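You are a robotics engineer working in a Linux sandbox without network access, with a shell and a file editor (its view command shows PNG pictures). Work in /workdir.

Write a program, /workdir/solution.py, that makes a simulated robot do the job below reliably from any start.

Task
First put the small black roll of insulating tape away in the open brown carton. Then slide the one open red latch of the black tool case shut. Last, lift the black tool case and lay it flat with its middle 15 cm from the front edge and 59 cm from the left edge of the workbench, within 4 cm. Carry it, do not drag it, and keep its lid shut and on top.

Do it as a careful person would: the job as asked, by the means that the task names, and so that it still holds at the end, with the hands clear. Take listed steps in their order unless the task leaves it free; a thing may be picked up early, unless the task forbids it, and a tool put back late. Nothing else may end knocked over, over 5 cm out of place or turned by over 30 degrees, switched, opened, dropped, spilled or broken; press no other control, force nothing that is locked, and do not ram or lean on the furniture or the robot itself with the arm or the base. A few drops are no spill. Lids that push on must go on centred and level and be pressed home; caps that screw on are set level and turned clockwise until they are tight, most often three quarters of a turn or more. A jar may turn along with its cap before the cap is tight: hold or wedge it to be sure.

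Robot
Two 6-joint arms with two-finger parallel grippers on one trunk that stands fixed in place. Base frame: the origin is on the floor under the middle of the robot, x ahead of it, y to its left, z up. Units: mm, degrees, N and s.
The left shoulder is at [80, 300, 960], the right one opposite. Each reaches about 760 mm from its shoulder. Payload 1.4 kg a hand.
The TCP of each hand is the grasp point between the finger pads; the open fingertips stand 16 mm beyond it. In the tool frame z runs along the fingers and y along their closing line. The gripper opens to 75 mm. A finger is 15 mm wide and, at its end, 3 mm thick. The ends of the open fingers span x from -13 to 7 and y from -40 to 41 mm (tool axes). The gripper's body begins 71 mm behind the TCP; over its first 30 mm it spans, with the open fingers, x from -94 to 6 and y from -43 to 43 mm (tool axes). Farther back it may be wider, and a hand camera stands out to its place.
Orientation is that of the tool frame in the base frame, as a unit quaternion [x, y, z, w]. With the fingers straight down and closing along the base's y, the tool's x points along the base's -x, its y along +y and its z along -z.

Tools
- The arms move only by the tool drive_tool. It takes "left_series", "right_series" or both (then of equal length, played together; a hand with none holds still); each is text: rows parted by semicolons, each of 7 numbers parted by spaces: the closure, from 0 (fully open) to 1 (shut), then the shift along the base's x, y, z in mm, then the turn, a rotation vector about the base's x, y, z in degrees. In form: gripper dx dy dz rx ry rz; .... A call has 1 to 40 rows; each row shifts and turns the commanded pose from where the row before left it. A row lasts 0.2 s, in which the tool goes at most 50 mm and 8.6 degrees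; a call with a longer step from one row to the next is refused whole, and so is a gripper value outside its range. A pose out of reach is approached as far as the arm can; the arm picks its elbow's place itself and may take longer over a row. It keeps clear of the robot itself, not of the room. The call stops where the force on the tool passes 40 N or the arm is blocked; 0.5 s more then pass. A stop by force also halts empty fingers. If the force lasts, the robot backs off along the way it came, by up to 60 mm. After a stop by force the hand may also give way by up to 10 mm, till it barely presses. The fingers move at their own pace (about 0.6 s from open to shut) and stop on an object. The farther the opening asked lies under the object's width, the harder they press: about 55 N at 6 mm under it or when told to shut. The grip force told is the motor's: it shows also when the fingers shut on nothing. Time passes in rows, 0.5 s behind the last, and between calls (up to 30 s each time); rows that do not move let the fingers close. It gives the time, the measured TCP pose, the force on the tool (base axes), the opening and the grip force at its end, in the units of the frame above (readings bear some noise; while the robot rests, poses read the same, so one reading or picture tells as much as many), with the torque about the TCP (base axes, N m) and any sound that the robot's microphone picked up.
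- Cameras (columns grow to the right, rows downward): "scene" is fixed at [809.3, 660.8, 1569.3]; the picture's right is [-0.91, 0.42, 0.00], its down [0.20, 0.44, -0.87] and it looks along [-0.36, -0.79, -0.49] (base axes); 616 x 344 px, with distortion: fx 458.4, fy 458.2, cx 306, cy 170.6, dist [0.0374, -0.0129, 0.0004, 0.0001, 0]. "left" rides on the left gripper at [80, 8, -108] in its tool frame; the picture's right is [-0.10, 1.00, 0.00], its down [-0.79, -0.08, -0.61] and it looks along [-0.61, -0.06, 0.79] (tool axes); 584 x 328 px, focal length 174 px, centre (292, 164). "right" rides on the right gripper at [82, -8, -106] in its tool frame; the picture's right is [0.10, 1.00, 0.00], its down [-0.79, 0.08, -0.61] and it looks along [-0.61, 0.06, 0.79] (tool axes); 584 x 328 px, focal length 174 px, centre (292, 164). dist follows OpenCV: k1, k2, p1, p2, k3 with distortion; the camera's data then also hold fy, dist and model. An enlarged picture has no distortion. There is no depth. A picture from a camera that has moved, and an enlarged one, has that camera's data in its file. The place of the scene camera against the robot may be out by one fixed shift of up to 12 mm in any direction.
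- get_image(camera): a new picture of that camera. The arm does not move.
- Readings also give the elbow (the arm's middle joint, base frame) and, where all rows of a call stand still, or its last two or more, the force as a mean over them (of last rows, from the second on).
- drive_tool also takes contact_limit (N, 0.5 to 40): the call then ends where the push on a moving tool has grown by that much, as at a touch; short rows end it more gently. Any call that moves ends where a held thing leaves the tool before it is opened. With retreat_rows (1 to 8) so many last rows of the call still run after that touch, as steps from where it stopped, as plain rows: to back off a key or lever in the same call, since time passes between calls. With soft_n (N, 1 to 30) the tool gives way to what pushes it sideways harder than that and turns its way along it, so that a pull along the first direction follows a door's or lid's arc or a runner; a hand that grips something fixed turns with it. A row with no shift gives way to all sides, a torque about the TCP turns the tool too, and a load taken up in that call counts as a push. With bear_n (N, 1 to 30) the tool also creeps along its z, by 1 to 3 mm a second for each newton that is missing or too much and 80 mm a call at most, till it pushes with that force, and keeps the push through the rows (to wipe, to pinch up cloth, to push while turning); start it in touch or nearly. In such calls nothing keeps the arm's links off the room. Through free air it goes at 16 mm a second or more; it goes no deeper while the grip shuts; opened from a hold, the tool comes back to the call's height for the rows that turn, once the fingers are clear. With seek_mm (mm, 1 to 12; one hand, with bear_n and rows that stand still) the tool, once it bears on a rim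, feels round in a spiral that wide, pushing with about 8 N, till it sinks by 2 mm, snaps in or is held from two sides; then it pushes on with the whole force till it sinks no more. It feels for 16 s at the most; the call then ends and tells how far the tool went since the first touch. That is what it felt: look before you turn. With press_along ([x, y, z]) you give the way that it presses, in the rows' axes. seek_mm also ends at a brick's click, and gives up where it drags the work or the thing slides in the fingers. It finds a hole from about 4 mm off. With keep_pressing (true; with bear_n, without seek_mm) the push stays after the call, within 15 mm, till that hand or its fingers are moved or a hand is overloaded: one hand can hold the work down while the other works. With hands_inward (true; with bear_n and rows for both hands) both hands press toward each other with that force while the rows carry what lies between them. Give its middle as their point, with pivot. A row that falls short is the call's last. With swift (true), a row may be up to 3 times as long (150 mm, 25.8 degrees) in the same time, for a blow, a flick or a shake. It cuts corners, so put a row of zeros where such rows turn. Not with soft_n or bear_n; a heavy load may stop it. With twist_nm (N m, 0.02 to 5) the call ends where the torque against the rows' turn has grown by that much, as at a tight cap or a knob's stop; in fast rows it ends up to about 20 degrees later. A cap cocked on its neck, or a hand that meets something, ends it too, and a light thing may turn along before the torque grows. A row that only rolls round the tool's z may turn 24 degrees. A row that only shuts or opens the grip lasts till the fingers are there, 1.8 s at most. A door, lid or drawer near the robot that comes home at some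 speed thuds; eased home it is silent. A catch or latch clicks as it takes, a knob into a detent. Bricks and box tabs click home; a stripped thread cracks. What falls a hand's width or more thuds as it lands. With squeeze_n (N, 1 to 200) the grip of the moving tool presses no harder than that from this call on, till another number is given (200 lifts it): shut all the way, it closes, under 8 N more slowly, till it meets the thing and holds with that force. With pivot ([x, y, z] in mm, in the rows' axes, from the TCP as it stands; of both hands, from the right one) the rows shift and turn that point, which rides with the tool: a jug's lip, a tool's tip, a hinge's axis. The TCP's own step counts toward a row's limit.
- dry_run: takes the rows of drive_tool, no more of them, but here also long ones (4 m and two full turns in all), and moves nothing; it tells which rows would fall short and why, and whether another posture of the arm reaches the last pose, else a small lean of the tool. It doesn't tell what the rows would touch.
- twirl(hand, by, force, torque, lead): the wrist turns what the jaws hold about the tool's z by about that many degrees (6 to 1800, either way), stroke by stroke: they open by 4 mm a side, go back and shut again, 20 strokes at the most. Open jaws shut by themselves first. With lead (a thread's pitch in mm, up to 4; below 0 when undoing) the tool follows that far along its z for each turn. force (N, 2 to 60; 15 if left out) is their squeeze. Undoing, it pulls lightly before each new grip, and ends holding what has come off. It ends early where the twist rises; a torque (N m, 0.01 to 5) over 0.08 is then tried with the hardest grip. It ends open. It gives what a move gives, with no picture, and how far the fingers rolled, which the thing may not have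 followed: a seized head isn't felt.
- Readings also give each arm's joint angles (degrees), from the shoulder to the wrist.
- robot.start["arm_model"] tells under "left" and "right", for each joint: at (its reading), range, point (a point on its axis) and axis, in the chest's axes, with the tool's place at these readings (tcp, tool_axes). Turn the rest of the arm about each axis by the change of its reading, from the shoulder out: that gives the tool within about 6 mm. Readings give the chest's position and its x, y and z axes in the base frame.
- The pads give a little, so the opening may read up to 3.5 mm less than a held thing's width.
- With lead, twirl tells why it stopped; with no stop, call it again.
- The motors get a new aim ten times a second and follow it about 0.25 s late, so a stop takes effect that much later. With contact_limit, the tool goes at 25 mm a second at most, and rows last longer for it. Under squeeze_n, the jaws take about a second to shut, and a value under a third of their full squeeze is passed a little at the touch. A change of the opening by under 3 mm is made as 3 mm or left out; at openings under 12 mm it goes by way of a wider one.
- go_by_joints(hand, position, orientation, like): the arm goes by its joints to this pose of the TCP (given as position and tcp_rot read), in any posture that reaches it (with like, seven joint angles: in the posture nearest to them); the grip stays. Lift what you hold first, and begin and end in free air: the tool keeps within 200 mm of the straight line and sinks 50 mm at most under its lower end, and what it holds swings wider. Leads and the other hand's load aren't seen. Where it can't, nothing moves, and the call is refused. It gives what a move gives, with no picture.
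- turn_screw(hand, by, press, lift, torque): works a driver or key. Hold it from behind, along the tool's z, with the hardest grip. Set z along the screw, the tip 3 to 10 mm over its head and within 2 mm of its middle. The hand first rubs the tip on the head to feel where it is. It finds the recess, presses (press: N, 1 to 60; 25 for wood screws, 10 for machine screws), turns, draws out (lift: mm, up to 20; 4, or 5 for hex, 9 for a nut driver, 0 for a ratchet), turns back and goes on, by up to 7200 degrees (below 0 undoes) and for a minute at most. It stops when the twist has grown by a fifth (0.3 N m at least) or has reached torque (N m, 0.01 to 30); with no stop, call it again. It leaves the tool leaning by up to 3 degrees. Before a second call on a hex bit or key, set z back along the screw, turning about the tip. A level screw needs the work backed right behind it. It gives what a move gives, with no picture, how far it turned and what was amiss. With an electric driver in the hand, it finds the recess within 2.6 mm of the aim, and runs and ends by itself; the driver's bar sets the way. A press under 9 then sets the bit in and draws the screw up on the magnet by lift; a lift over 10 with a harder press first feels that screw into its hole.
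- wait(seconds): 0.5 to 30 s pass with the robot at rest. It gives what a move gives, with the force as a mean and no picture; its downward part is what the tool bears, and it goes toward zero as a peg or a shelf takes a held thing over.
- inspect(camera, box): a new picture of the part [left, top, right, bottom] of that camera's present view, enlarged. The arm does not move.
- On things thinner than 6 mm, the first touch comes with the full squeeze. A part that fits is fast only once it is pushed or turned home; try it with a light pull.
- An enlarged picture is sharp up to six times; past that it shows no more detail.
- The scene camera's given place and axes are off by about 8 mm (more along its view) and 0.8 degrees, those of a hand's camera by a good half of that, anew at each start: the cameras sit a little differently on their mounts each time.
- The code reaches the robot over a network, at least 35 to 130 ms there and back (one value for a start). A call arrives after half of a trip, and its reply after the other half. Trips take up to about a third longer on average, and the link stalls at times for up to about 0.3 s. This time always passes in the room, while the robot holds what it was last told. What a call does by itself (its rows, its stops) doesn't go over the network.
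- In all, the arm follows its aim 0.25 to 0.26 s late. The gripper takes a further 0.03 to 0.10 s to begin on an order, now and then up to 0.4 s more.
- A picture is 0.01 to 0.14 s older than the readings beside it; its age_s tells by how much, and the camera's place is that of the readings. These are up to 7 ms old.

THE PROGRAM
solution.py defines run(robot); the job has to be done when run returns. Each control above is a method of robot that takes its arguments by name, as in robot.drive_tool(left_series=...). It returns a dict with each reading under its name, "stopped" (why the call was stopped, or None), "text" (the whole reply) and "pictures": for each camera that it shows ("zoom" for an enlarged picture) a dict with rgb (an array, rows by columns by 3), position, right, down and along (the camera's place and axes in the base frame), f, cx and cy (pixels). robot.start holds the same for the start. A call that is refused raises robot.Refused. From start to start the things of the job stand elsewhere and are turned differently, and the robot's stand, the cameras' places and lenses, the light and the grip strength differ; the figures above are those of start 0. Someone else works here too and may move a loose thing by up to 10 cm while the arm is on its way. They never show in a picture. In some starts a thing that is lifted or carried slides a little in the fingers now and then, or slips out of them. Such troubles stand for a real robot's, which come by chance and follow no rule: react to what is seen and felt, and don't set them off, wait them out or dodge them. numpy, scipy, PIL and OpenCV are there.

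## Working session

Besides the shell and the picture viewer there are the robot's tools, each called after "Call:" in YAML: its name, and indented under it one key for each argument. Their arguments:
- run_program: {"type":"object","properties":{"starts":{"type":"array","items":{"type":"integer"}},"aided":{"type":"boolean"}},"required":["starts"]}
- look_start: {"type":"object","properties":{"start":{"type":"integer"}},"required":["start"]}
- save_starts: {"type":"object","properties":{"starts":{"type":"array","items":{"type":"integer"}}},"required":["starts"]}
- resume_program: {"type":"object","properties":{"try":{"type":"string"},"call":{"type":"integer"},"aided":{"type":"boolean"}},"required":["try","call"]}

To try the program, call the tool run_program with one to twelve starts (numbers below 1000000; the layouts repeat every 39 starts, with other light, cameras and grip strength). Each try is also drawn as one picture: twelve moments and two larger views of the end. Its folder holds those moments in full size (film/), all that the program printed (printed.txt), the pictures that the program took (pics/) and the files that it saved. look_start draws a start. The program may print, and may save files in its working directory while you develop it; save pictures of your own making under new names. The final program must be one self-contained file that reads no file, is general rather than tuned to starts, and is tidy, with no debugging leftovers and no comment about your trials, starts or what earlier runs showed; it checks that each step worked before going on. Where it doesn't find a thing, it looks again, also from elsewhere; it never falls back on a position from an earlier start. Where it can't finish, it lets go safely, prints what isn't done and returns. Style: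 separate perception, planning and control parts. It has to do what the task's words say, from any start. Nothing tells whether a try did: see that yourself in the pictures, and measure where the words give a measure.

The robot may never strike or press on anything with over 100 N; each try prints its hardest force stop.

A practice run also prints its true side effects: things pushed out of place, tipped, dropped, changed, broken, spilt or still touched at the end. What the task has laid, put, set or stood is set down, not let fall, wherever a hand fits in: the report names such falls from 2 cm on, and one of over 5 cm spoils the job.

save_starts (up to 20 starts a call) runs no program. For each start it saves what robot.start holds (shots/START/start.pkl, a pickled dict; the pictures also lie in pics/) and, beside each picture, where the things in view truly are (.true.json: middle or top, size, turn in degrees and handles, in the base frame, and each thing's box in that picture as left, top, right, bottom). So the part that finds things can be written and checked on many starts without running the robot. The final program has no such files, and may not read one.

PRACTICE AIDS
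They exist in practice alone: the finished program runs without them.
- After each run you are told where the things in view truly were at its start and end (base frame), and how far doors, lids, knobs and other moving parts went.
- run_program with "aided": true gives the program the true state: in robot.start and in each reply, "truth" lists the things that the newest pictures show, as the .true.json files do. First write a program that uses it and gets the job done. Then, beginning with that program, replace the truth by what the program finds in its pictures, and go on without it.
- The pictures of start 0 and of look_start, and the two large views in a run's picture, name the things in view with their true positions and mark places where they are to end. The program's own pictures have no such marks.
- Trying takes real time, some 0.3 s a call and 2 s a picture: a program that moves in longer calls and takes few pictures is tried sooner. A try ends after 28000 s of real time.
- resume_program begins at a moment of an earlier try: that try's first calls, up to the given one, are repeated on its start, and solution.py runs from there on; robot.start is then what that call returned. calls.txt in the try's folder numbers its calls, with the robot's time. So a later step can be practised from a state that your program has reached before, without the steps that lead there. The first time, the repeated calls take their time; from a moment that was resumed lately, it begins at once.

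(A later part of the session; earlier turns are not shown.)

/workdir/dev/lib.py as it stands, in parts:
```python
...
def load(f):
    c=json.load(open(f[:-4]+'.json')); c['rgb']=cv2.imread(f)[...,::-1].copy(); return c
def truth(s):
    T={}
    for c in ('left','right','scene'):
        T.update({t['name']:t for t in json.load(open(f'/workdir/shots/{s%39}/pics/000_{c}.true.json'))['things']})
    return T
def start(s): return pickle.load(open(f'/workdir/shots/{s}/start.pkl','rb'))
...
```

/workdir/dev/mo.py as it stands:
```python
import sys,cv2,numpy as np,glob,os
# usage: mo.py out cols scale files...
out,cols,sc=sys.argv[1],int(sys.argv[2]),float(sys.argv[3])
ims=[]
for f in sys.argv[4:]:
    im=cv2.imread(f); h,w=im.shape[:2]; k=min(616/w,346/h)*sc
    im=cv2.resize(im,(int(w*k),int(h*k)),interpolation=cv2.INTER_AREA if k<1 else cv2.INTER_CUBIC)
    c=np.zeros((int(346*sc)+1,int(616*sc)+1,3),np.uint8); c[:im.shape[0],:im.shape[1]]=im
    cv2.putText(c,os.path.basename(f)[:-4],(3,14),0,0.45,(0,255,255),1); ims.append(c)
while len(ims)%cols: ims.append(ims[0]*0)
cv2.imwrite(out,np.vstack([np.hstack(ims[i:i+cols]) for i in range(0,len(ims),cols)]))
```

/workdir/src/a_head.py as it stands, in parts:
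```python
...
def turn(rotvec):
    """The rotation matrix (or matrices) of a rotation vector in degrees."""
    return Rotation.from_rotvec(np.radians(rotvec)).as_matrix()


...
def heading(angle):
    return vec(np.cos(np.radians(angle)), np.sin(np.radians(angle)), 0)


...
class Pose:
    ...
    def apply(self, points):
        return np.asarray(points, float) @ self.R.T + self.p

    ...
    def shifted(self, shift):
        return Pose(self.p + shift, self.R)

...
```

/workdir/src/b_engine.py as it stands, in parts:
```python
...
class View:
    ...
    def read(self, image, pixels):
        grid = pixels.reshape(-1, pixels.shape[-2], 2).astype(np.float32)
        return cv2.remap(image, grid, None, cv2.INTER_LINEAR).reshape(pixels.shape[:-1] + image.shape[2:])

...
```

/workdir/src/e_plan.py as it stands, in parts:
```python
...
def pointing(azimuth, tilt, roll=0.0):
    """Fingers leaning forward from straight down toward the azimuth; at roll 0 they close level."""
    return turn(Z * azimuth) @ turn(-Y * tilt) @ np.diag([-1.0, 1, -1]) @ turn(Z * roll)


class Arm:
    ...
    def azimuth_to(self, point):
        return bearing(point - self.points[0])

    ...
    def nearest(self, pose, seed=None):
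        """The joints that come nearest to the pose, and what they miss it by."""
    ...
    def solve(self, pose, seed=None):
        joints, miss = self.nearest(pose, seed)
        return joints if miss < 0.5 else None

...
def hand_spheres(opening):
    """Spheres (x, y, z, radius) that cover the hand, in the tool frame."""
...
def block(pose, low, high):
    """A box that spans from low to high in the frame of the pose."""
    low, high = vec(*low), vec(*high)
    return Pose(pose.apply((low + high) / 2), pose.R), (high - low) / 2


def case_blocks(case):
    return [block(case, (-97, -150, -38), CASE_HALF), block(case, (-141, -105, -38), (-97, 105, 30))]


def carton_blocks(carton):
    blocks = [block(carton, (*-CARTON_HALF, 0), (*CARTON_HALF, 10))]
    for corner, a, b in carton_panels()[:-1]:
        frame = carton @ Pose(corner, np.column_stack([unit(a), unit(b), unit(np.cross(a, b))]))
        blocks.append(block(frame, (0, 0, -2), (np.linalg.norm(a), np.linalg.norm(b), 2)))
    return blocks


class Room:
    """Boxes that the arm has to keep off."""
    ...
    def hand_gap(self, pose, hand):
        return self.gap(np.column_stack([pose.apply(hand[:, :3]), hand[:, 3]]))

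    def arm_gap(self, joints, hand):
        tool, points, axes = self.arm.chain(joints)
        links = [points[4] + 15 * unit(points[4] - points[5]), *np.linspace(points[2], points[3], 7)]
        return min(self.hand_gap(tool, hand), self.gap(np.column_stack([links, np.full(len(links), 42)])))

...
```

```bash
cd /workdir; cat dev/lib.py; echo ------; cat dev/t16.py; echo ------; cat solution.py | head -150; cat dev/last.sh dev/mk.sh
```

```text
import glob,json,pickle,time,sys
for f in sorted(glob.glob('/workdir/src/[a-z]_*.py')): exec(compile(open(f).read(),f,'exec'))
np.set_printoptions(suppress=True,precision=1,linewidth=200)
def load(f):
    c=json.load(open(f[:-4]+'.json')); c['rgb']=cv2.imread(f)[...,::-1].copy(); return c
def truth(s):
    T={}
    for c in ('left','right','scene'):
        T.update({t['name']:t for t in json.load(open(f'/workdir/shots/{s%39}/pics/000_{c}.true.json'))['things']})
    return T
def start(s): return pickle.load(open(f'/workdir/shots/{s}/start.pkl','rb'))
def draw(view,shape,s,k=2,im=None,gain=1.3,txt=''):
    if im is None: im=cv2.resize(np.clip(view.rgb[...,::-1]*gain,0,255).astype(np.uint8),None,fx=k,fy=k,interpolation=cv2.INTER_CUBIC)
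    f=Fit(view,shape,s,np.ones(7)); pl=f.placed(s.values[None])
    for m in f.marks:
        px,n=f.seen(m,pl)
        for (u,v),nn in zip(px[0],n[0]):
            if abs(u)>3000 or abs(v)>3000: continue
            c=(int(round((u+.5)*k-.5)),int(round((v+.5)*k-.5)))
            cv2.circle(im,c,1,[(255,0,255),(0,255,255),(0,255,0)][m.cue.order],-1)
            if m.cue.order==1: cv2.line(im,c,(int(c[0]+4*nn.real),int(c[1]+4*nn.imag)),(0,200,255),1)
    cv2.putText(im,txt,(5,18),0,0.55,(0,255,255),1)
    return im
def sheet(ims,cols,out='/workdir/pics/a.png'):
    h=max(i.shape[0] for i in ims); w=max(i.shape[1] for i in ims)
    ims=[cv2.copyMakeBorder(i,0,h-i.shape[0],0,w-i.shape[1],0) for i in ims]
    while len(ims)%cols: ims.append(ims[0]*0)
    cv2.imwrite(out,np.vstack([np.hstack(ims[i:i+cols]) for i in range(0,len(ims),cols)]))
def tool(r,h='right'): return Pose(np.array(r[h+'_position'],float),Rotation.from_quat(r[h+'_tcp_rot']).as_matrix())
def calib(pic,T,w):
    v=View(pic); v.camera=T.inverse()@v.camera; v.pivot=v.camera.p; sh=fingers_shape(w)
    f=best_fits(v,sh,[sighting((0,0,0))],(4,4,4,0,.3,.3,.3),tries=1500,blur_mm=3,keep=3)[0]
    (p,),(Rm,)=Fit(v,sh,f,np.ones(7)).placed(f.values[None]); return Pose(p,Rm).inverse(),f
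def hview(pic,T,w,fix):
    v=View(pic,T.p); v.camera=T@fix@T.inverse()@v.camera; v.hide([T.apply(s) for s in gripper_solids(w)]); return v
def handpics(d,h='right'):
    L=pickle.load(open(d+'/log.pkl','rb')); out=[]; r=None
    for i,x in enumerate(L):
        if h+'_position' in x: r=x
        for k,p in x.get('pictures',{}).items():
            if np.linalg.norm(np.array(p['position'])-r[h+'_position'])<150: out.append((i,k,p,tool(r,h),r[h+'_gripper_width']))
    return out
------
exec(open('lib.py').read())
arm=Arm(start(0),'right')
def held(lam,side):
    Rm=pointing(0,lam); tip=np.array([0,side*17.,-8+7]); p=tip-Rm@vec(0,0,16)+Z*6*np.sin(np.radians(lam))
    return Pose(p,Rm)
hand=hand_spheres(22); print(len(hand))
def best(carton,lams=(0,10,22,32)):
    room=Room(arm,carton_blocks(carton)+[block(Pose(np.zeros(3),np.eye(3)),(300,-900,800),(1200,300,900))]); C=[]
    for lam,side,az,(t,td) in product(lams,(1,-1),range(-180,180,15),[(0,0),(9,90),(9,270)]):
        ring=Pose(carton.apply((-2,-16,24+8+2+24*np.sin(np.radians(t)))),turn(Z*az)@turn(heading(td+90)*t))
        P=ring@held(lam,side); g=min(room.hand_gap(P.shifted(Z*h),hand) for h in (0,25))
        C.append((min(g,22)-0.5*t,g,lam,side,az,t,P))
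    for c in sorted(C,key=lambda c:-c[0]):
        q=arm.solve(c[-1])
        if q is not None and arm.solve(c[-1].shifted(Z*75),q) is not None: return c[1:-1],room.arm_gap(q,hand)
for s in range(39):
    k=truth(s)['small carton']; carton=Pose(vec(*k['centre'][:2],900),turn(Z*k['yaw'])); t=time.time()
    b=best(carton); print(s,k['centre'][:2],k['yaw'],b and (np.round(b[0]).astype(int).tolist(),round(b[1])),'%.0fs'%(time.time()-t),end='\n' if s%2 else ' | ')
------
import numpy as np
from scipy.spatial.transform import Rotation as R
def rot(axis, deg):
    a=np.asarray(axis,float); a=a/np.linalg.norm(a); t=np.radians(deg)
    K=np.array([[0,-a[2],a[1]],[a[2],0,-a[0]],[-a[1],a[0],0]])
    return np.eye(3)+np.sin(t)*K+(1-np.cos(t))*K@K
class Kin:
    def __init__(s,start,hand):
        m=start['arm_model'][hand]; A=np.array(start['chest axes']).T; c=np.array(start['chest position'])
        s.idx=[i for i,a in enumerate(m['axis']) if np.linalg.norm(a)>0.5]
        s.at=np.array(m['at'])[s.idx]; s.range=np.array(m['range'])[s.idx]
        s.pt=np.array(m['point'])[s.idx]@A.T+c; s.ax=np.array(m['axis'])[s.idx]@A.T
        s.tcp=A@np.array(m['tcp'])+c; s.R=R.from_matrix(A@np.array(m['tool_axes']).T).as_matrix()
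    def fk(s,q,full=False):
        M=np.eye(3); t=np.zeros(3); P=[];X=[]
        for p,a,d in zip(s.pt,s.ax,q-s.at):
            P.append(M@p+t); X.append(M@a)
            r=rot(a,d); t=M@(p-r@p)+t; M=M@r
        if full: return M@s.tcp+t,M@s.R,np.array(P),np.array(X)
        return M@s.tcp+t,M@s.R
    def ik(s,p,Rm,q0=None,margin=0):
        q=np.array([0,40,80,30,90,0.]) if q0 is None else np.array(q0,float)
        for i in range(60):
            t,M,P,X=s.fk(q,True)
            e=np.r_[p-t,200*R.from_matrix(Rm@M.T).as_rotvec()]
            if np.linalg.norm(e)<0.05: break
            J=np.vstack([np.cross(X,t-P).T,200*X.T])
            dq=np.degrees(np.linalg.solve(J.T@J+25*np.eye(6),J.T@e))
            dq*=min(1,20/np.abs(dq).max())
            q=np.clip(q+dq,s.range[:,0]+margin,s.range[:,1]-margin)
        return q,np.linalg.norm(e)
DOWN=np.diag([-1.,1,-1])
def ori(az,tilt,roll=0):
    return rot([0,0,1],az)@rot([0,1,0],-tilt)@DOWN@rot([0,0,1],roll)
import pickle, cv2, time
def project(cam,P):
    P=np.atleast_2d(np.asarray(P,float))-cam['position']
    x,y,z=P@cam['right'],P@cam['down'],P@cam['along']
    x,y=x/z,y/z
    if 'dist' in cam:
        k1,k2,p1,p2,k3=cam['dist']; r2=x*x+y*y; g=1+k1*r2+k2*r2**2+k3*r2**3
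        x,y=x*g+2*p1*x*y+p2*(r2+2*x*x),y*g+p1*(r2+2*y*y)+2*p2*x*y
    return np.c_[cam['cx']+cam['f']*x,cam['cy']+cam.get('fy',cam['f'])*y]
class Dev:
    def __init__(s,robot,hand='right'):
        s.robot=robot; s.hand=hand; s.r=robot.start; s.g=0.; s.log=[]
        s.scene=robot.start['pictures'].get('scene')
        s.truth={}
        s.upd(robot.start)
    def upd(s,r):
        for t in r.get('truth',[]): s.truth[t['name']]=t
        if s.hand+'_position' in r: s.r=r
        s.log.append(r)
        return r
    @property
    def p(s): return np.array(s.r[s.hand+'_position'],float)
    @property
    def R(s): return R.from_quat(s.r[s.hand+'_tcp_rot']).as_matrix()
    def show(s,tag=''):
        r=s.r;h=s.hand; z=s.R[:,2]
        print(len(s.log)-1,tag,'p',s.p,'tilt %.1f az %.1f'%(np.degrees(np.arccos(-z[2])),np.degrees(np.arctan2(z[1],z[0]))),'F',r[h+'_ft_force'],'T',r[h+'_wrist_torque'],'w',r[h+'_gripper_width'],r[h+'_grasp_force'],r['stopped'] or '',[ (k,v) for k,v in r.items() if 'reach' in k or 'sound' in k or 'hear' in k])
    def step(s,d=(0,0,0),rv=(0,0,0),n=None,g=None,tag='',speed=35,**kw):
        d=np.array(d,float); rv=np.array(rv,float)
        if g is not None: s.g=g
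        n=n or int(max(1,np.ceil(np.linalg.norm(d)/speed),np.ceil(np.linalg.norm(rv)/8)))
        row=' '.join('%.3f'%v for v in [s.g,*(d/n),*(rv/n)])
        s.upd(s.robot.drive_tool(**{s.hand+'_series':';'.join([row]*n)},**kw)); s.show(tag)
    def to(s,p,Rm=None,fix=0,**kw):
        for i in range(fix+1):
            rv=np.zeros(3) if Rm is None else np.degrees(R.from_matrix(Rm@s.R.T).as_rotvec())
            s.step(np.array(p)-s.p,rv,**kw)
    def pic(s,c=None): return s.upd(s.robot.get_image(camera=c or s.hand))['pictures'][c or s.hand]
    def zoom(s,c,box): return s.upd(s.robot.inspect(camera=c,box=[int(b) for b in box]))['pictures']['zoom']
    def szoom(s,P,half=150):
        if s.scene is None: s.scene=s.pic('scene')
        u,v=project(s.scene,P)[0]; h=half*s.scene['f']/((np.array(P)-s.scene['position'])@s.scene['along'])
        return s.zoom('scene',[max(0,u-h*1.79),max(0,v-h),min(616,u+h*1.79),min(344,v+h)])
    def save(s): pickle.dump(s.log,open('log.pkl','wb'))
def pt(d,*names):
    for n in names:
        t=d.truth.get(n,{}); print('   ',n,t.get('centre'),t.get('yaw',''),t.get('tilt',''),t.get('now',''),t.get('foot_top_z',''))
def dry(d,p,Rm):
    rv=np.degrees(R.from_matrix(Rm@d.R.T).as_rotvec())
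    return d.robot.dry_run(**{d.hand+'_series':' '.join('%.2f'%v for v in [d.g,*(np.array(p)-d.p),*rv])})['text']
def defl(d,K,pc,Rc):
    r=d.r;q=np.array(r['right_joint angles'])[K.idx]; qc,_=K.ik(pc,Rc,q)
    tt,M,P,X=K.fk(q,True); J=np.vstack([np.cross(X,tt-P).T/1000,X.T])
    np.set_printoptions(suppress=True,precision=2,linewidth=200)
    print('    dq',q-qc,'tau',J.T@np.r_[r['right_ft_force'],r['right_wrist_torque']])
ST0={'arm_model': {'left': {'at': [0.05, 26.5, 0.0, 92.86, 61.26, 90.39, -0.3], 'range': [[-148.0, 173.0], [-88.0, 118.0], [0.0, 0.0], [2.0, 175.0], [-88.0, 88.0], [2.0, 178.0], [-118.0, 118.0]], 'point': [[60.0, 300.0, -40.9], [80.0, 300.0, 0.0], [80.0, 300.0, 0.0], [197.8, 299.9, 236.3], [440.7, 299.7, 168.4], [479.4, 299.7, 94.0], [439.5, 299.9, 59.1]], 'axis': [[0.0, 0.0, -1.0], [0.0008, 1.0, 0.0], [0.0, 0.0, 0.0], [0.0008, 1.0, 0.0], [0.0008, 1.0, 0.0], [0.9999, -0.0008, -0.011], [0.011, -0.0067, 0.9999]], 'slides': [False, False, False, False, False, False, False], 'tcp': [394.1, 301.1, -71.4], 'tool_axes': [[-0.9999, 0.0061, 0.011], [0.0062, 1.0, 0.0067], [-0.011, 0.0067, -0.9999]]}, 'right': {'at': [0.26, 7.95, 0.0, 118.43, 53.65, 89.81, -0.27], 'range': [[-148.0, 173.0], [-88.0, 118.0], [0.0, 0.0], [2.0, 175.0], [-88.0, 88.0], [2.0, 178.0], [-118.0, 118.0]], 'point': [[60.0, -300.0, -40.9], [80.0, -299.9, 0.0], [80.0, -299.9, 0.0], [116.5, -299.7, 261.5], [349.4, -298.7, 164.5], [388.8, -298.5, 90.4], [349.3, -298.6, 55.2]], 'axis': [[0.0, 0.0, 1.0], [-0.0046, 1.0, 0.0], [0.0, 0.0, 0.0], [-0.0046, 1.0, 0.0], [-0.0046, 1.0, 0.0], [-1.0, -0.0046, 0.0005], [-0.0005, 0.0033, -1.0]], 'slides': [False, False, False, False, False, False, False], 'tcp': [305.2, -298.5, -75.8], 'tool_axes': [[-1.0, -0.0092, 0.0005], [-0.0092, 1.0, 0.0033], [-0.0005,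 0.0033, -1.0]]}}, 'chest axes': [[1.0, 0.0, 0.0], [0.0, 1.0, 0.0], [0.0, 0.0, 1.0]], 'chest position': [0.1, 0.0, 960.1]}
def rel(d):
    t=d.truth['tool case']; return 'case %s tilt %s z %s'%(t['centre'],t['tilt'],t['foot_top_z'])
KP=np.array([80,80,80,12,12,12.])
def ff(K,p,Rm,q0,F,at):
    """command that holds pose (p,Rm) under force F acting at point `at`"""
    q,e=K.ik(np.array(p,float),Rm,q0)
    t,M,P,X=K.fk(q,True)
    tau=np.cross(X,np.array(at)-P)@np.array(F,float)/1000
    return K.fk(q-np.degrees(tau/KP))
class D2(Dev):
    def __init__(s,robot):
        super().__init__(robot); s.K=Kin(ST0,'right'); s.pc,s.Rc=s.p,s.R; s.quiet=False
    @property
    def q(s): return np.array(s.r['right_joint angles'])[s.K.idx]
    def show(s,tag=''):
        if s.quiet and not s.r['stopped']: return
        r=s.r;h=s.hand; z=s.R[:,2]
        print(tag,s.p.round().tolist(),'t%.0f'%np.degrees(np.arccos(-z[2])),'F',np.round(r[h+'_ft_force']).tolist(),'T',np.round(r[h+'_wrist_torque'],1).tolist(),'w',r[h+'_gripper_width'],(r['stopped'] or '')[14:60],[v[:50] for k,v in r.items() if 'reach' in k or 'sound' in k or 'hear' in k] or '')
    def cmd(s,p,Rm=None,**kw):
        Rm=s.Rc if Rm is None else Rm
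        s.step(np.array(p)-s.pc,np.degrees(R.from_matrix(Rm@s.Rc.T).as_rotvec()),**kw)
        s.pc,s.Rc=np.array(p,float),Rm
        if s.r['stopped']: s.pc,s.Rc=s.p,s.R
    def case(s):
        t=s.truth['tool case']; M=rot([0,0,1],t['yaw']+90)
        return np.array(t['centre'])+[0,0,19],M
    def lift(s,com,W=9.3,up=25,view=True):
        p0,R0=s.p,s.R; q=s.q
        for f,dz in [(.5,0),(1,up),(1.15,up)]:
            s.cmd(*ff(s.K,p0+[0,0,dz],R0,q,[0,0,-W*f],com),speed=10,tag='lift')
            if view: s.szoom(com+[-30,0,20],120)
            print('    ',rel(s))
        s.upd(s.robot.wait(seconds=5)); s.szoom(com+[-30,0,20],120); s.show('wait'); print('    ',rel(s))
        return p0,R0
def rows(d,poses,speed=25,turn=5,**kw):
    out=[]
    for p,Rm in poses:
        dp=np.array(p)-d.pc; rv=np.degrees(R.from_matrix(Rm@d.Rc.T).as_rotvec())
        n=int(max(1,np.ceil(np.linalg.norm(dp)/speed),np.ceil(np.linalg.norm(rv)/turn)))
        out+=[' '.join('%.3f'%v for v in [d.g,*(dp/n),*(rv/n)])]*n
        d.pc,d.Rc=np.array(p,float),Rm
    tag=kw.pop('tag','')
    d.upd(d.robot.drive_tool(right_series=';'.join(out),**kw)); d.show(tag+' n%d lag%.0f'%(len(out),np.linalg.norm(d.pc-d.p)))
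    if d.r['stopped']: d.pc,d.Rc=d.p,d.R
def rel(d):
    t=d.truth['tool case']; return 'case %s h %s yaw %s tilt %s hinge z %s'%(t['centre'],t['handles'][0],t['yaw'],t['tilt'],d.truth['tool case lid']['pivot'][2])
def run(robot):
    d=D2(robot); d.quiet=True
    c,M=d.case(); k=np.array(d.truth['small carton']['centre']); tp=np.array(d.truth['insulating tape roll']['centre'])
    def go(p,Rm,**kw): d.cmd(p,Rm,**kw); d.cmd(d.pc+(p-d.p))
    def mint(p,az,roll,t0):
        for t in range(t0,80,2):
            if d.K.ik(p+[8,0,0],ori(az,t,roll),margin=3)[1]<1: return ori(az,t,roll)
    l=np.array(robot.start['left_position']); n=5
    robot.drive_tool(left_series=';'.join(['0 0 0 %.2f 0 0 0'%((1000-l[2])/n)]*n))
    d.pic('left')
    d.cmd([d.p[0],d.p[1],1025],ori(0,5))
    d.pic()
    d.szoom(c,170); d.szoom(k,110)
    go(c+[-148,0,196],ori(0,30)); d.pic(); d.zoom('right',[162,10,422,156])
#!/bin/bash
# montage of the pictures of a run
d=$(ls -d /workdir/runs/*start$1 | tail -1); shift
python3 /workdir/dev/mo.py /workdir/pics/a.png ${2:-3} ${3:-0.8} $(ls $d/pics/*.png | grep -v '/000_' | sed -n "${1:-1,12}p")
#!/bin/bash
cat /workdir/dev/kin.py /workdir/dev/base.py - > /workdir/solution.py
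```

View /workdir/start0/pics/000_scene.png

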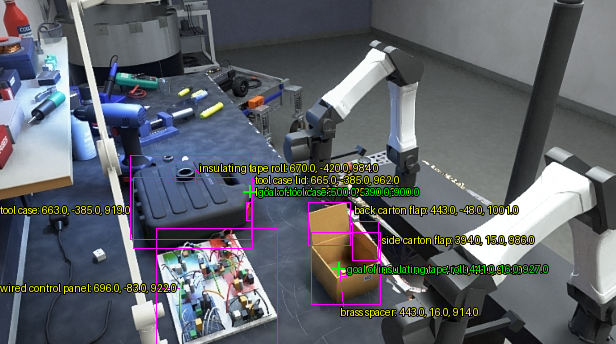

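```bash
cd /workdir; python3 -c "
import json
d=json.load(open('shots/0/pics/000_scene.true.json'))
for t in d['things']: print(t)
print([k for k in d])
"; ls runs; ls runs/015_start41 runs/015_start41/*; cat dev/t15.py; cat dev/t13.py
```

```text
{'name': 'insulating tape roll', 'centre': [670.0, -420.0, 984.0], 'size': [48.0, 48.0, 16.0], 'yaw': -90.0, 'tilt': 0, 'foot_top_z': [976.0, 992.0], 'box': [175, 167, 195, 181]}
{'name': 'small carton', 'centre': [441.0, 16.0, 934.0], 'size': [100.0, 110.0, 68.0], 'yaw': -178.0, 'tilt': 0, 'foot_top_z': [900.0, 968.0], 'box': [311, 232, 380, 304]}
{'name': 'left case latch', 'centre': [561.0, -258.0, 938.0], 'handles': [[558.0, -256.0, 938.0]], 'moves': 'slides', 'axis': [0.5, 0.86, 0.0], 'now': 26.0, 'shut_open': [0.0, 26.0], 'box': [246, 202, 251, 220]}
{'name': 'tool case', 'centre': [663.0, -385.0, 919.0], 'size': [300.0, 279.0, 38.0], 'yaw': -90.0, 'tilt': 0, 'foot_top_z': [900.0, 938.0], 'handles': [[534.0, -385.0, 938.0]], 'box': [133, 177, 252, 248]}
{'name': 'workbench top', 'top': [680.0, -660.0, 900.0], 'size': [1680.0, 640.0], 'yaw': -90.0}
{'name': 'cable scrap', 'centre': [622.0, 471.0, 904.0], 'size': [62.0, 18.0, 10.0], 'yaw': -50.0, 'tilt': 0, 'foot_top_z': [899.0, 909.0]}
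{'name': 'brass spacer', 'centre': [443.0, 16.0, 914.0], 'size': [14.0, 14.0, 20.0], 'yaw': -158.0, 'tilt': 0, 'foot_top_z': [904.0, 924.0], 'box': [340, 269, 346, 276]}
{'name': 'side carton flap', 'centre': [394.0, 15.0, 986.0], 'moves': 'turns', 'axis': [-0.03, 1.0, 0.0], 'pivot': [392.0, 14.0, 967.0], 'now': 0.0, 'shut_open': [-130.0, 80.0], 'box': [352, 221, 378, 260]}
{'name': 'back carton flap', 'centre': [443.0, -48.0, 1001.0], 'moves': 'turns', 'axis': [-1.0, -0.03, 0.0], 'pivot': [443.0, -38.0, 967.0], 'now': -0.0, 'shut_open': [-100.0, 104.0], 'box': [308, 202, 350, 245]}
{'name': 'right case latch', 'centre': [548.0, -489.0, 938.0], 'handles': [[545.0, -491.0, 938.0]], 'moves': 'slides', 'axis': [0.5, -0.86, 0.0], 'now': 0.0, 'shut_open': [0.0, 26.0]}
{'name': 'cable scrap', 'centre': [683.0, 490.0, 904.0], 'size': [62.0, 18.0, 10.0], 'yaw': -90.0, 'tilt': 0, 'foot_top_z': [899.0, 909.0]}
{'name': 'tool case lid', 'centre': [665.0, -385.0, 962.0], 'handles': [[534.0, -385.0, 944.0]], 'moves': 'turns', 'axis': [0.0, 1.0, 0.0], 'pivot': [798.0, -385.0, 938.0], 'now': -0.0, 'shut_open': [0.0, 175.0], 'box': [130, 155, 251, 239]}
{'name': 'wired control panel', 'centre': [696.0, -83.0, 922.0], 'size': [280.0, 180.0, 44.0], 'yaw': -90.0, 'tilt': 0, 'foot_top_z': [900.0, 944.0], 'box': [156, 228, 277, 346]}
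{'name': 'flux pen', 'centre': [641.0, -601.0, 910.0], 'size': [21.0, 24.0, 77.0], 'yaw': 138.0, 'tilt': 90, 'foot_top_z': [900.0, 921.0]}
['time_s', 'things']
002_start1
004_start23
005_start36
006_start33
006_start39
007_start39
008_start39
009_start39
010_start39
011_start39
012_start36
013_start39
014_start39
015_start41
015_start44
015_start59
015_start60
015_start69
runs/015_start41/calls.txt
runs/015_start41/film.png
runs/015_start41/log.pkl
runs/015_start41/printed.txt
runs/015_start41/solution.py

runs/015_start41:
calls.txt
film
film.png
log.pkl
pics
printed.txt
solution.py

runs/015_start41/film:
00_0s.png
01_6s.png
02_6s.png
03_11s.png
04_11s.png
05_17s.png
06_17s.png
07_24s.png
08_24s.png
09_29s.png
10_29s.png
11_33s.png

runs/015_start41/pics:
000_left.json
000_left.png
000_right.json
000_right.png
000_scene.json
000_scene.png
002_left.json
002_left.png
004_right.json
004_right.png
005_zoom.json
005_zoom.png
006_zoom.json
006_zoom.png
010_right.json
010_right.png
011_zoom.json
011_zoom.png
014_right.json
014_right.png
015_zoom.json
015_zoom.png
024_right.json
024_right.png
030_right.json
030_right.png
036_right.json
036_right.png
037_zoom.json
037_zoom.png
exec(open('lib.py').read())
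ims=[];E=[]
for s in range(39):
    st=start(s); T=tool(st,'left'); v=hview(st['pictures']['left'],T,75,Pose(np.zeros(3),np.eye(3)))
    c=np.array(truth(s)['tool case']['centre']); c=np.array([c[0]+17-330,c[1]-275+860,900])
    F=best_fits(v,bench_corner_shape,[sighting((350,200,900))],(60,60,4,.5,2,2,2),tries=3000,blur_mm=10)
    f=F[0]; E.append(f.p-c)
    print(s,int(T.p[2]),(f.values-np.r_[c,0,0,0,0]).round().astype(int).tolist(),round(f.match,2),[round(g.match,2) for g in F[1:] if np.abs(g.p-f.p).max()>25],end=' | ' if s%2==0 else '\n')
    if s in(0,2,3,21): ims.append(draw(v,bench_corner_shape,f,1.2,gain=1))
print(np.mean(E,0),np.std(E,0))
for s in (41,44,59,60,69):
    d=f'/workdir/runs/015_start{s}'; c=np.array(truth(s)['insulating tape roll']['centre'])
    H=handpics(d); fix=calib(*H[1][2:])[0]
    for name,v in [('scene',View(load(d+'/pics/005_zoom.png')))]+[(i,hview(p,T,w,fix)) for i,k,p,T,w in H[3:6]]:
        F=best_fits(v,tape_shape,[sighting(c+[-10,35,0])],(70,80,3,0,.5,.5,.5),tries=4000,blur_mm=6)
        print(s,name,[((f.p-c).round().astype(int).tolist(),round(f.match,2)) for f in F[:3]])
        if s==44 and name in('scene',13): ims.append(draw(v,tape_shape,F[0],1.15))
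sheet(ims,2)
exec(open('lib.py').read())
ims=[]
for s in (41,44,59,60,69):
    H=handpics(f'/workdir/runs/015_start{s}'); c=np.array(truth(s)['tool case']['centre'])+[0,0,19]
    C=[calib(p,T,w) for i,k,p,T,w in H[:3] if k=="right"]
    fix=max(C[:3],key=lambda c:c[1].match)[0]
    for i,k,p,T,w in H[2:8]:
        v=hview(p,T,w,fix); t=time.time()
        F=best_fits(v,case_shape,[sighting(c+[15,-15,0],1)],(20,20,5,1,2.5,2.5,2.5),tries=3000,blur_mm=10)
        print('   ',i,k,'%.1fs'%(time.time()-t),[((f.values-np.r_[c,0,0,0,0]).round(1).tolist(),round(f.match,2)) for f in F[:1]],[round(f.match,2) for f in F[1:]])
        if s==41: ims.append(draw(v,case_shape,F[0],1.2,txt=str(i)))
sheet(ims,2)
```

```bash
cd /workdir; for f in 010_right 011_zoom 005_zoom; do python3 -c "
import json;print(json.load(open('runs/015_start41/pics/$f.json')))"; done
cat > dev/t17.py <<'E'
exec(open('lib.py').read())
arm=Arm(start(0),'right')
I=Pose(np.zeros(3),np.eye(3))
seen=set()
for s in range(39):
    T=truth(s); c=T['tool case']['centre']
    if tuple(c) in seen: continue
    seen.add(tuple(c))
    case=Pose(vec(*c)+Z*19,np.eye(3)); tp=vec(*T['insulating tape roll']['centre'])
    room=Room(arm,case_blocks(case)); hand=hand_spheres(75); hand=hand[hand[:,2]<-20]
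    out=[]
    for daz in (-30,-15,0,15,30):
        for t in range(20,75,2):
            R=pointing(arm.azimuth_to(tp)+daz,t); P=Pose(tp+Z*4-R[:,2]*8,R)
            q=arm.solve(P)
            if q is not None and arm.solve(P.shifted(vec(10,0,10))) is not None:
                out.append((daz,t,round(room.arm_gap(q,hand)))); break
    print(s,tp,out)
E
cd dev; python3 t17.py
```

```text
{'position': [335.8, -394.8, 1184.2], 'right': [-0.0837, 0.995, -0.0544], 'down': [0.3816, 0.0825, 0.9206], 'along': [0.9205, 0.0563, -0.3866], 'f': 174.4, 'cx': 292.0, 'cy': 164.0, 'age_s': 0.025}
{'position': [335.9, -394.7, 1184.0], 'right': [-0.0838, 0.995, -0.0543], 'down': [0.3822, 0.0824, 0.9204], 'along': [0.9203, 0.0565, -0.3872], 'f': 391.7, 'cx': 292.0, 'cy': 345.9, 'age_s': 0.018}
{'position': [-216.4, -444.3, 2147.2], 'right': [0.4599, -0.888, 0.0], 'down': [-0.764, -0.3957, -0.5097], 'along': [0.4526, 0.2344, -0.8603], 'f': 1444.3, 'cx': -22.2, 'cy': 216.1, 'age_s': 0.03}
0 [ 670. -420.  984.] [(-30, 54, -1), (-15, 50, 11), (0, 48, 16), (15, 50, 11), (30, 54, 1)]
1 [ 620. -370.  984.] [(-30, 42, 27), (-15, 38, 30), (0, 38, 30), (15, 38, 30), (30, 42, 29)]
2 [ 620. -420.  984.] [(-30, 44, 20), (-15, 40, 29), (0, 40, 29), (15, 40, 29), (30, 44, 27)]
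4 [ 620. -470.  984.] [(-30, 46, 14), (-15, 42, 29), (0, 42, 29), (15, 42, 29), (30, 46, 22)]
6 [ 720. -370.  984.] [(-30, 64, -25), (-15, 60, -15), (0, 58, -10), (15, 60, -15), (30, 64, -25)]
8 [ 670. -370.  984.] [(-30, 52, 6), (-15, 48, 16), (0, 48, 16), (15, 48, 16), (30, 52, 6)]
12 [ 670. -470.  984.] [(-30, 58, -14), (-15, 52, 6), (0, 52, 6), (15, 52, 6), (30, 56, -5)]
21 [ 720. -420.  984.] [(-30, 66, -31), (-15, 62, -20), (0, 60, -15), (15, 60, -15), (30, 66, -31)]
```

```bash
cd /workdir/dev; cat > t16.py <<'E'
exec(open('lib.py').read())
arms={h:Arm(start(0),h) for h in ('right','left')}
def held(lam,side):
    Rm=pointing(0,lam); tip=np.array([0,side*17.,-8+6]); p=tip-Rm@vec(0,0,16)+Z*6*abs(np.sin(np.radians(lam)))
    return Pose(p,Rm)
hand=hand_spheres(22)
def best(carton,lams=(0,10,22,32,45)):
    B=carton_blocks(carton)+[block(Pose(np.zeros(3),np.eye(3)),(300,-900,800),(1200,300,900))]
    room=Room(arms['right'],B); C=[]
    for lam,side,az,(t,td) in product(lams,(1,-1),range(-180,180,15),[(0,0),(8,0),(8,180)]):
        ring=Pose(carton.apply((-2,-16,24+8+2+24*np.sin(np.radians(t)))),turn(Z*az)@turn(heading(td+90)*t))
        P=ring@held(lam,side); g=min(room.hand_gap(P.shifted(Z*h),hand) for h in (0,25))
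        C.append((min(g,22)-0.5*t,g,lam,side,az,t,P))
    out=[]
    for h,arm in arms.items():
      for c in sorted(C,key=lambda c:-c[0]):
        if c[0]<0: out.append(None); break
        q=arm.solve(c[-1])
        if q is not None and arm.solve(c[-1].shifted(Z*75),q) is not None: out.append(np.round(c[1:-1]).astype(int).tolist()); break
    return out
for s in range(39):
    k=truth(s)['small carton']; carton=Pose(vec(*k['centre'][:2],900),turn(Z*k['yaw'])); t=time.time()
    b=best(carton); print(s,np.int_(k['centre'][:2]),int(k['yaw']),*b,end='\n' if s%2 else ' | ')
E
time python3 t16.py
```

```text
0 [441  16] -178 None [1, 22, 1, -60, 0] | 1 [483  -3] -91 [4, 32, 1, 0, 0] [4, 32, 1, 0, 0]
2 [ 470 -119] -12 [14, 32, 1, -15, 0] [3, 45, 1, -15, 0] | 3 [509  30] -35 None [13, 32, 1, -45, 0]
4 [ 412 -157] -38 [14, 32, 1, -45, 0] [9, 32, 1, -45, 8] | 5 [441 -30] -24 [10, 32, 1, -15, 0] [14, 32, 1, -30, 0]
6 [466  30] -138 None [4, 32, 1, -45, 0] | 7 [ 366 -192] 30 [15, 32, 1, 30, 0] None
8 [520  48] 101 None None | 9 [430 -42] 30 [15, 32, 1, 30, 0] [4, 32, 1, 0, 0]
10 [512 -15] 77 [9, 32, 1, 75, 8] None | 11 [499  78] 108 None None
12 [ 447 -114] 64 [14, 32, 1, 60, 0] None | 13 [460  50] -60 [4, 32, 1, 30, 0] [15, 32, 1, -60, 0]
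14 [519 -78] -67 [4, 32, 1, 30, 0] [1, 45, 1, -60, 0] | 15 [435  53] 94 [13, 45, 1, 90, 8] [5, 22, -1, -15, 0]
16 [439 -25] 78 [14, 32, 1, 75, 0] None | 17 [458 -82] 40 [13, 32, 1, 30, 0] None
18 [461  23] 117 [1, 32, 1, 75, 0] None | 19 [ 471 -106] -95 [4, 32, 1, 0, 0] None
20 [ 476 -126] -63 [4, 32, 1, 30, 0] [2, 45, 1, -60, 0] | 21 [ 447 -116] 179 [12, 10, -1, 0, 8] None
22 [ 505 -116] 97 [6, 32, 1, 75, 0] None | 23 [474 -69] 106 [4, 22, -1, 15, 0] None
24 [454  60] -56 [2, 32, 1, 30, 0] [14, 32, 1, -60, 0] | 25 [483 -44] 123 [0, 32, 1, 75, 0] None
26 [477  57] 102 None None | 27 [444 -12] 101 [12, 32, 1, 90, 0] None
28 [ 476 -100] 40 [13, 32, 1, 30, 0] None | 29 [449 -27] 174 [2, 22, -1, 30, 0] None
30 [435 -19] 119 [5, 22, -1, 15, 0] None | 31 [509  -9] 163 None None
32 [ 394 -148] 85 [13, 32, 1, 75, 0] None | 33 [475 -68] 67 [14, 32, 1, 60, 0] None
34 [ 435 -149] 113 [6, 32, 1, 90, 0] None | 35 [420 -92] -152 [12, 10, -1, 30, 8] [4, 32, 1, -60, 0]
36 [512 -78] 126 None None | 37 [ 432 -164] 175 [17, 22, -1, 0, 8] None
38 [474  68] 117 None [2, 22, -1, -45, 0] | 
real	0m28.651s
user	0m28.783s
sys	0m0.060s
```

```bash
cd /workdir/dev; cat > t18.py <<'E'
exec(open('lib.py').read())
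fam=sys.argv[1]; H=float(sys.argv[2]); TM=float(sys.argv[3])
JOINT_MARGINS[:]=(5,5,16,4,6,3)
arms={h:Arm(start(0),h) for h in ('right','left')}
def held(lam,side):
    Rm=pointing(0,lam); tip=np.array([0,side*17.,-8+6]); p=tip-Rm@vec(0,0,16)+Z*6*abs(np.sin(np.radians(lam)))
    if side==0: p=vec(0,0,3)-Rm@vec(0,0,9)
    return Pose(p,Rm)
hand=hand_spheres(22 if fam=='wall' else 54)
rng=np.random.default_rng(0)
def best(carton):
    B=carton_blocks(carton)+[block(Pose(np.zeros(3),np.eye(3)),(300,-900,800),(1200,300,900))]
    room=Room(arms['right'],B); out=[]
    for h,arm in arms.items():
        def pose(x,side):
            lam,az,tx,ty,dx,dy=x
            ring=Pose(carton.apply((-2+dx,-16+dy,24+8+H)),turn(Z*az)@turn(vec(tx,ty,0)))
            return ring@held(lam,side)
        def score(x,side):
            P=pose(x,side); q,m=arm.nearest(P.shifted(Z*20))
            return min(room.hand_gap(P,hand),20)-3*m-0.1*np.hypot(*x[2:4])
        a0=arm.azimuth_to(carton.p); lo=vec(0,a0-120,-TM,-TM,-3,-4); hi=vec(50,a0+120,TM,TM,3,4)
        C=[(score(x,sd),x,sd) for sd in ((1,-1) if fam=='wall' else (0,)) for x in rng.uniform(lo,hi,(50,6))]
        R=[]
        for sc,x,sd in sorted(C,key=lambda c:-c[0])[:2]:
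            for i in range(100):
                y=np.clip(x+(hi-lo)*rng.standard_normal(6)*vec(.1,.05,.2,.2,.3,.3)*(1-i/120),lo,hi); s2=score(y,sd)
                if s2>sc: sc,x=s2,y
            R.append((round(sc),sd,x))
        b=max(R,key=lambda r:r[0]); out.append(b[0])
    return out
O=[]
for s in [0,1,6,8,10,11,14,18,19,20,22,23,25,26,29,30,31,34,36,38]:
    k=truth(s)['small carton']; carton=Pose(vec(*k['centre'][:2],900),turn(Z*k['yaw']))
    O.append(f'{s}:{best(carton)}')
print(sys.argv[1:],*O)
E
(python3 t18.py wall 8 10 & python3 t18.py out 8 10; wait; python3 t18.py wall 17 15 & python3 t18.py out 17 15; wait) 2>&1
```

```text
['out', '8', '10'] 0:[6, 1] 1:[-1, 4] 6:[4, 1] 8:[1, 5] 10:[5, -2] 11:[-1, 7] 14:[2, 3] 18:[4, 6] 19:[5, 0] 20:[3, 5] 22:[6, 0] 23:[4, 0] 25:[4, 4] 26:[3, 6] 29:[1, 1] 30:[6, 7] 31:[-1, -1] 34:[7, -1] 36:[5, 0] 38:[1, 7]
['wall', '8', '10'] 0:[17, 19] 1:[16, 20] 6:[6, 14] 8:[6, 8] 10:[18, 6] 11:[5, 12] 14:[17, 18] 18:[12, 14] 19:[19, 17] 20:[17, 13] 22:[17, -1] 23:[13, 3] 25:[12, 0] 26:[10, 11] 29:[18, 17] 30:[17, 15] 31:[8, 0] 34:[19, -1] 36:[7, 0] 38:[9, 18]
['out', '17', '15'] 0:[6, 1] 1:[3, 7] 6:[6, 5] 8:[3, 6] 10:[8, 0] 11:[2, 7] 14:[4, 6] 18:[6, 6] 19:[5, 2] 20:[5, 6] 22:[8, 0] 23:[8, 5] 25:[7, 6] 26:[5, 8] 29:[2, 5] 30:[8, 7] 31:[4, -1] 34:[8, 3] 36:[6, 5] 38:[6, 8]
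['wall', '17', '15'] 0:[15, 20] 1:[19, 20] 6:[12, 18] 8:[11, 13] 10:[20, 13] 11:[8, 15] 14:[19, 19] 18:[15, 13] 19:[20, 18] 20:[17, 18] 22:[19, 0] 23:[14, 6] 25:[14, 8] 26:[12, 15] 29:[19, 19] 30:[15, 16] 31:[14, 10] 34:[20, 0] 36:[13, 0] 38:[14, 15]
```

```bash
cd /workdir; python3 - <<'E'
import pickle
L=pickle.load(open('runs/015_start41/log.pkl','rb'))
print(L[3]['text'][:900]); print(list(L[3]))
s=pickle.load(open('shots/0/start.pkl','rb')); print(list(s)); print(s['text'][:300])
L=pickle.load(open('runs/014_start39/log.pkl','rb')) if __import__('os').path.exists('runs/014_start39/log.pkl') else []
import glob
S=set()
for f in glob.glob('runs/*/log.pkl'):
    for r in pickle.load(open(f,'rb')):
        if r.get('stopped'): S.add(r['stopped'][:110])
        S|={k for k in r if not k.startswith(('left_','right_'))}
print(S)
E
cat runs/014_start39/solution.py | sed -n '/^def run/,$p'; cat runs/013_start39/solution.py | sed -n '/^def run/,$p'
```

```text
taken
['stopped', 'text', 'taken', 'truth', 'pictures']
['stopped', 'text', 'clock', 'left_position', 'left_tcp_rot', 'left_ft_force', 'left_wrist_torque', 'left_gripper_width', 'left_grasp_force', 'left_joint angles', 'left_elbow', 'right_position', 'right_tcp_rot', 'right_ft_force', 'right_wrist_torque', 'right_gripper_width', 'right_grasp_force', 'right_joint angles', 'right_elbow', 'chest position', 'chest axes', 'pictures', 'arm_model']
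clock: 0.0
left_position: [394.1, 301.2, 888.5]
left_tcp_rot: [0.003, 1.0, 0.003, -0.005]
left_ft_force: [-0.4, 0.2, -0.1]
left_wrist_torque: [0.0, 0.02, -0.01]
left_gripper_width: 75.0
left_grasp_force: 0.0
left_joint angles: [0.0, 26.5, 0.0, 92.9, 61.3, 90.4, -0.3]
left_elbow: [198.2, 299.8, 1196.
{'chest axes', '3.15 times; it has an f, cx and cy of its own', 'clock', 'stops so far', '3.69 times; it has an f, cx and cy of its own', 'stopped in row 3 (right hand)', '3.09 times; it has an f, cx and cy of its own', '10.12 times; it has an f, cx and cy of its own', '3.74 times; it has an f, cx and cy of its own', '5.42 times; it has an f, cx and cy of its own', '7.21 times; it has an f, cx and cy of its own', '3.61 times; it has an f, cx and cy of its own', '3.90 times; it has an f, cx and cy of its own', 'stopped in row 2 (right hand): the arm was blocked; the commanded pose is now the measured one', 'pictures', '6.50 times; it has an f, cx and cy of its own', 'chest position', '7.54 times; it has an f, cx and cy of its own', 'stopped in row 4 (right hand)', 'stopped in row 2 (right hand)', '3.06 times; it has an f, cx and cy of its own', '5.01 times; it has an f, cx and cy of its own', '3.57 times; it has an f, cx and cy of its own', '3.12 times; it has an f, cx and cy of its own', 'taken', '9.36 times; it has an f, cx and cy of its own', '8.06 times; it has an f, cx and cy of its own', '7.90 times; it has an f, cx and cy of its own', '3.04 times; it has an f, cx and cy of its own', '4.41 times; it has an f, cx and cy of its own', '6.71 times; it has an f, cx and cy of its own', '2.68 times; it has an f, cx and cy of its own', '4.50 times; it has an f, cx and cy of its own', '3.14 times; it has an f, cx and cy of its own', '3.65 times; it has an f, cx and cy of its own',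 'stopped in row 3 (right hand): the arm was blocked; the commanded pose is now the measured one', 'text', 'stopped in row 4 (right hand): the arm was blocked; the commanded pose is now the measured one', '7.81 times; it has an f, cx and cy of its own', '3.63 times; it has an f, cx and cy of its own', '2.39 times; it has an f, cx and cy of its own', '7.87 times; it has an f, cx and cy of its own', '2.52 times; it has an f, cx and cy of its own', 'right hand out of reach, approached as far as the arm can', '5.94 times; it has an f, cx and cy of its own', 'stopped in row 2 (right hand): the force on the tool changed by as much as was asked; the commanded pose now l', '2.63 times; it has an f, cx and cy of its own', 'stopped in row 8 (right hand): the arm was blocked; the commanded pose is now the measured one', 'stopped in row 8 (right hand)', '4.89 times; it has an f, cx and cy of its own', '8.69 times; it has an f, cx and cy of its own', '2.27 times; it has an f, cx and cy of its own', '3.39 times; it has an f, cx and cy of its own', 'arm_model', 'stopped', '3.72 times; it has an f, cx and cy of its own', 'truth', '2.65 times; it has an f, cx and cy of its own', '3.17 times; it has an f, cx and cy of its own', '2.23 times; it has an f, cx and cy of its own', '1.93 times; it has an f, cx and cy of its own', '2.42 times; it has an f, cx and cy of its own', '2.25 times; it has an f, cx and cy of its own', "right joints allow a turn about the tool's z of", '3.89 times; it has an f, cx and cy of its own'}
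def run(robot):
    d=D2(robot); d.g=1
    d.pic('scene'); d.scene=d.log[-1]['pictures']['scene']
    p0,R0,q=d.p,d.R,d.q
    arm=np.array([125,-55,0.]); W=[0,0,-9.3]
    def L(dp,f=1): return ff(d.K,p0+dp,R0,q,np.array(W)*f,p0+dp+arm)
    def look(): d.szoom(d.p+[100,-50,0],150); print('    ',rel(d))
    rows(d,[L([0,0,0]),L([0,0,50])],tag='lift'); look()
    rows(d,[L([-k*16,0,50]) for k in range(1,6)],tag='carry'); look()
    rows(d,[L([-k*16,0,50]) for k in range(6,11)],tag='carry'); look(); d.pic()
    d.upd(robot.wait(seconds=10)); d.show('wait'); look()
    rows(d,[L([-160,0,20])],tag='lower'); look()
    rows(d,[L([-160,0,0])],tag='lower'); look()
    rows(d,[L([-160,0,0],0)],tag='unwind'); look()
    d.cmd(d.pc,g=0.35,n=3,tag='open'); look()
    d.cmd(d.pc-70*d.R[:,2],tag='out'); look()
    d.save()
def run(robot):
    d=D2(robot); d.quiet=True
    c,M=d.case()
    d.cmd([305,-300,1020])
    Rg=M@ori(0,25,115)
    p=c+M@[-127,53,-7]
    print(d.K.ik(p,Rg))
    d.cmd([400,-330,1040],ori(0,25,60),g=0.3)
    d.cmd(p-90*Rg[:,2],Rg)
    d.quiet=False
    d.cmd(d.pc+(p-90*Rg[:,2]-d.p),tag='pre')
    d.pic()
    d.cmd(d.pc+60*Rg[:,2],speed=20,tag='mid')
    d.szoom(p,70); d.pic()
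    d.cmd(d.pc+(p-d.p),speed=10,tag='in')
    d.szoom(p,70); d.pic(); print(p,rel(d))
    d.cmd(d.pc,g=1,n=4,tag='shut')
    d.szoom(p,70); d.pic(); print(rel(d))
    d.lift(c+M@[6,0,0])
    d.pic()
    d.save()
```

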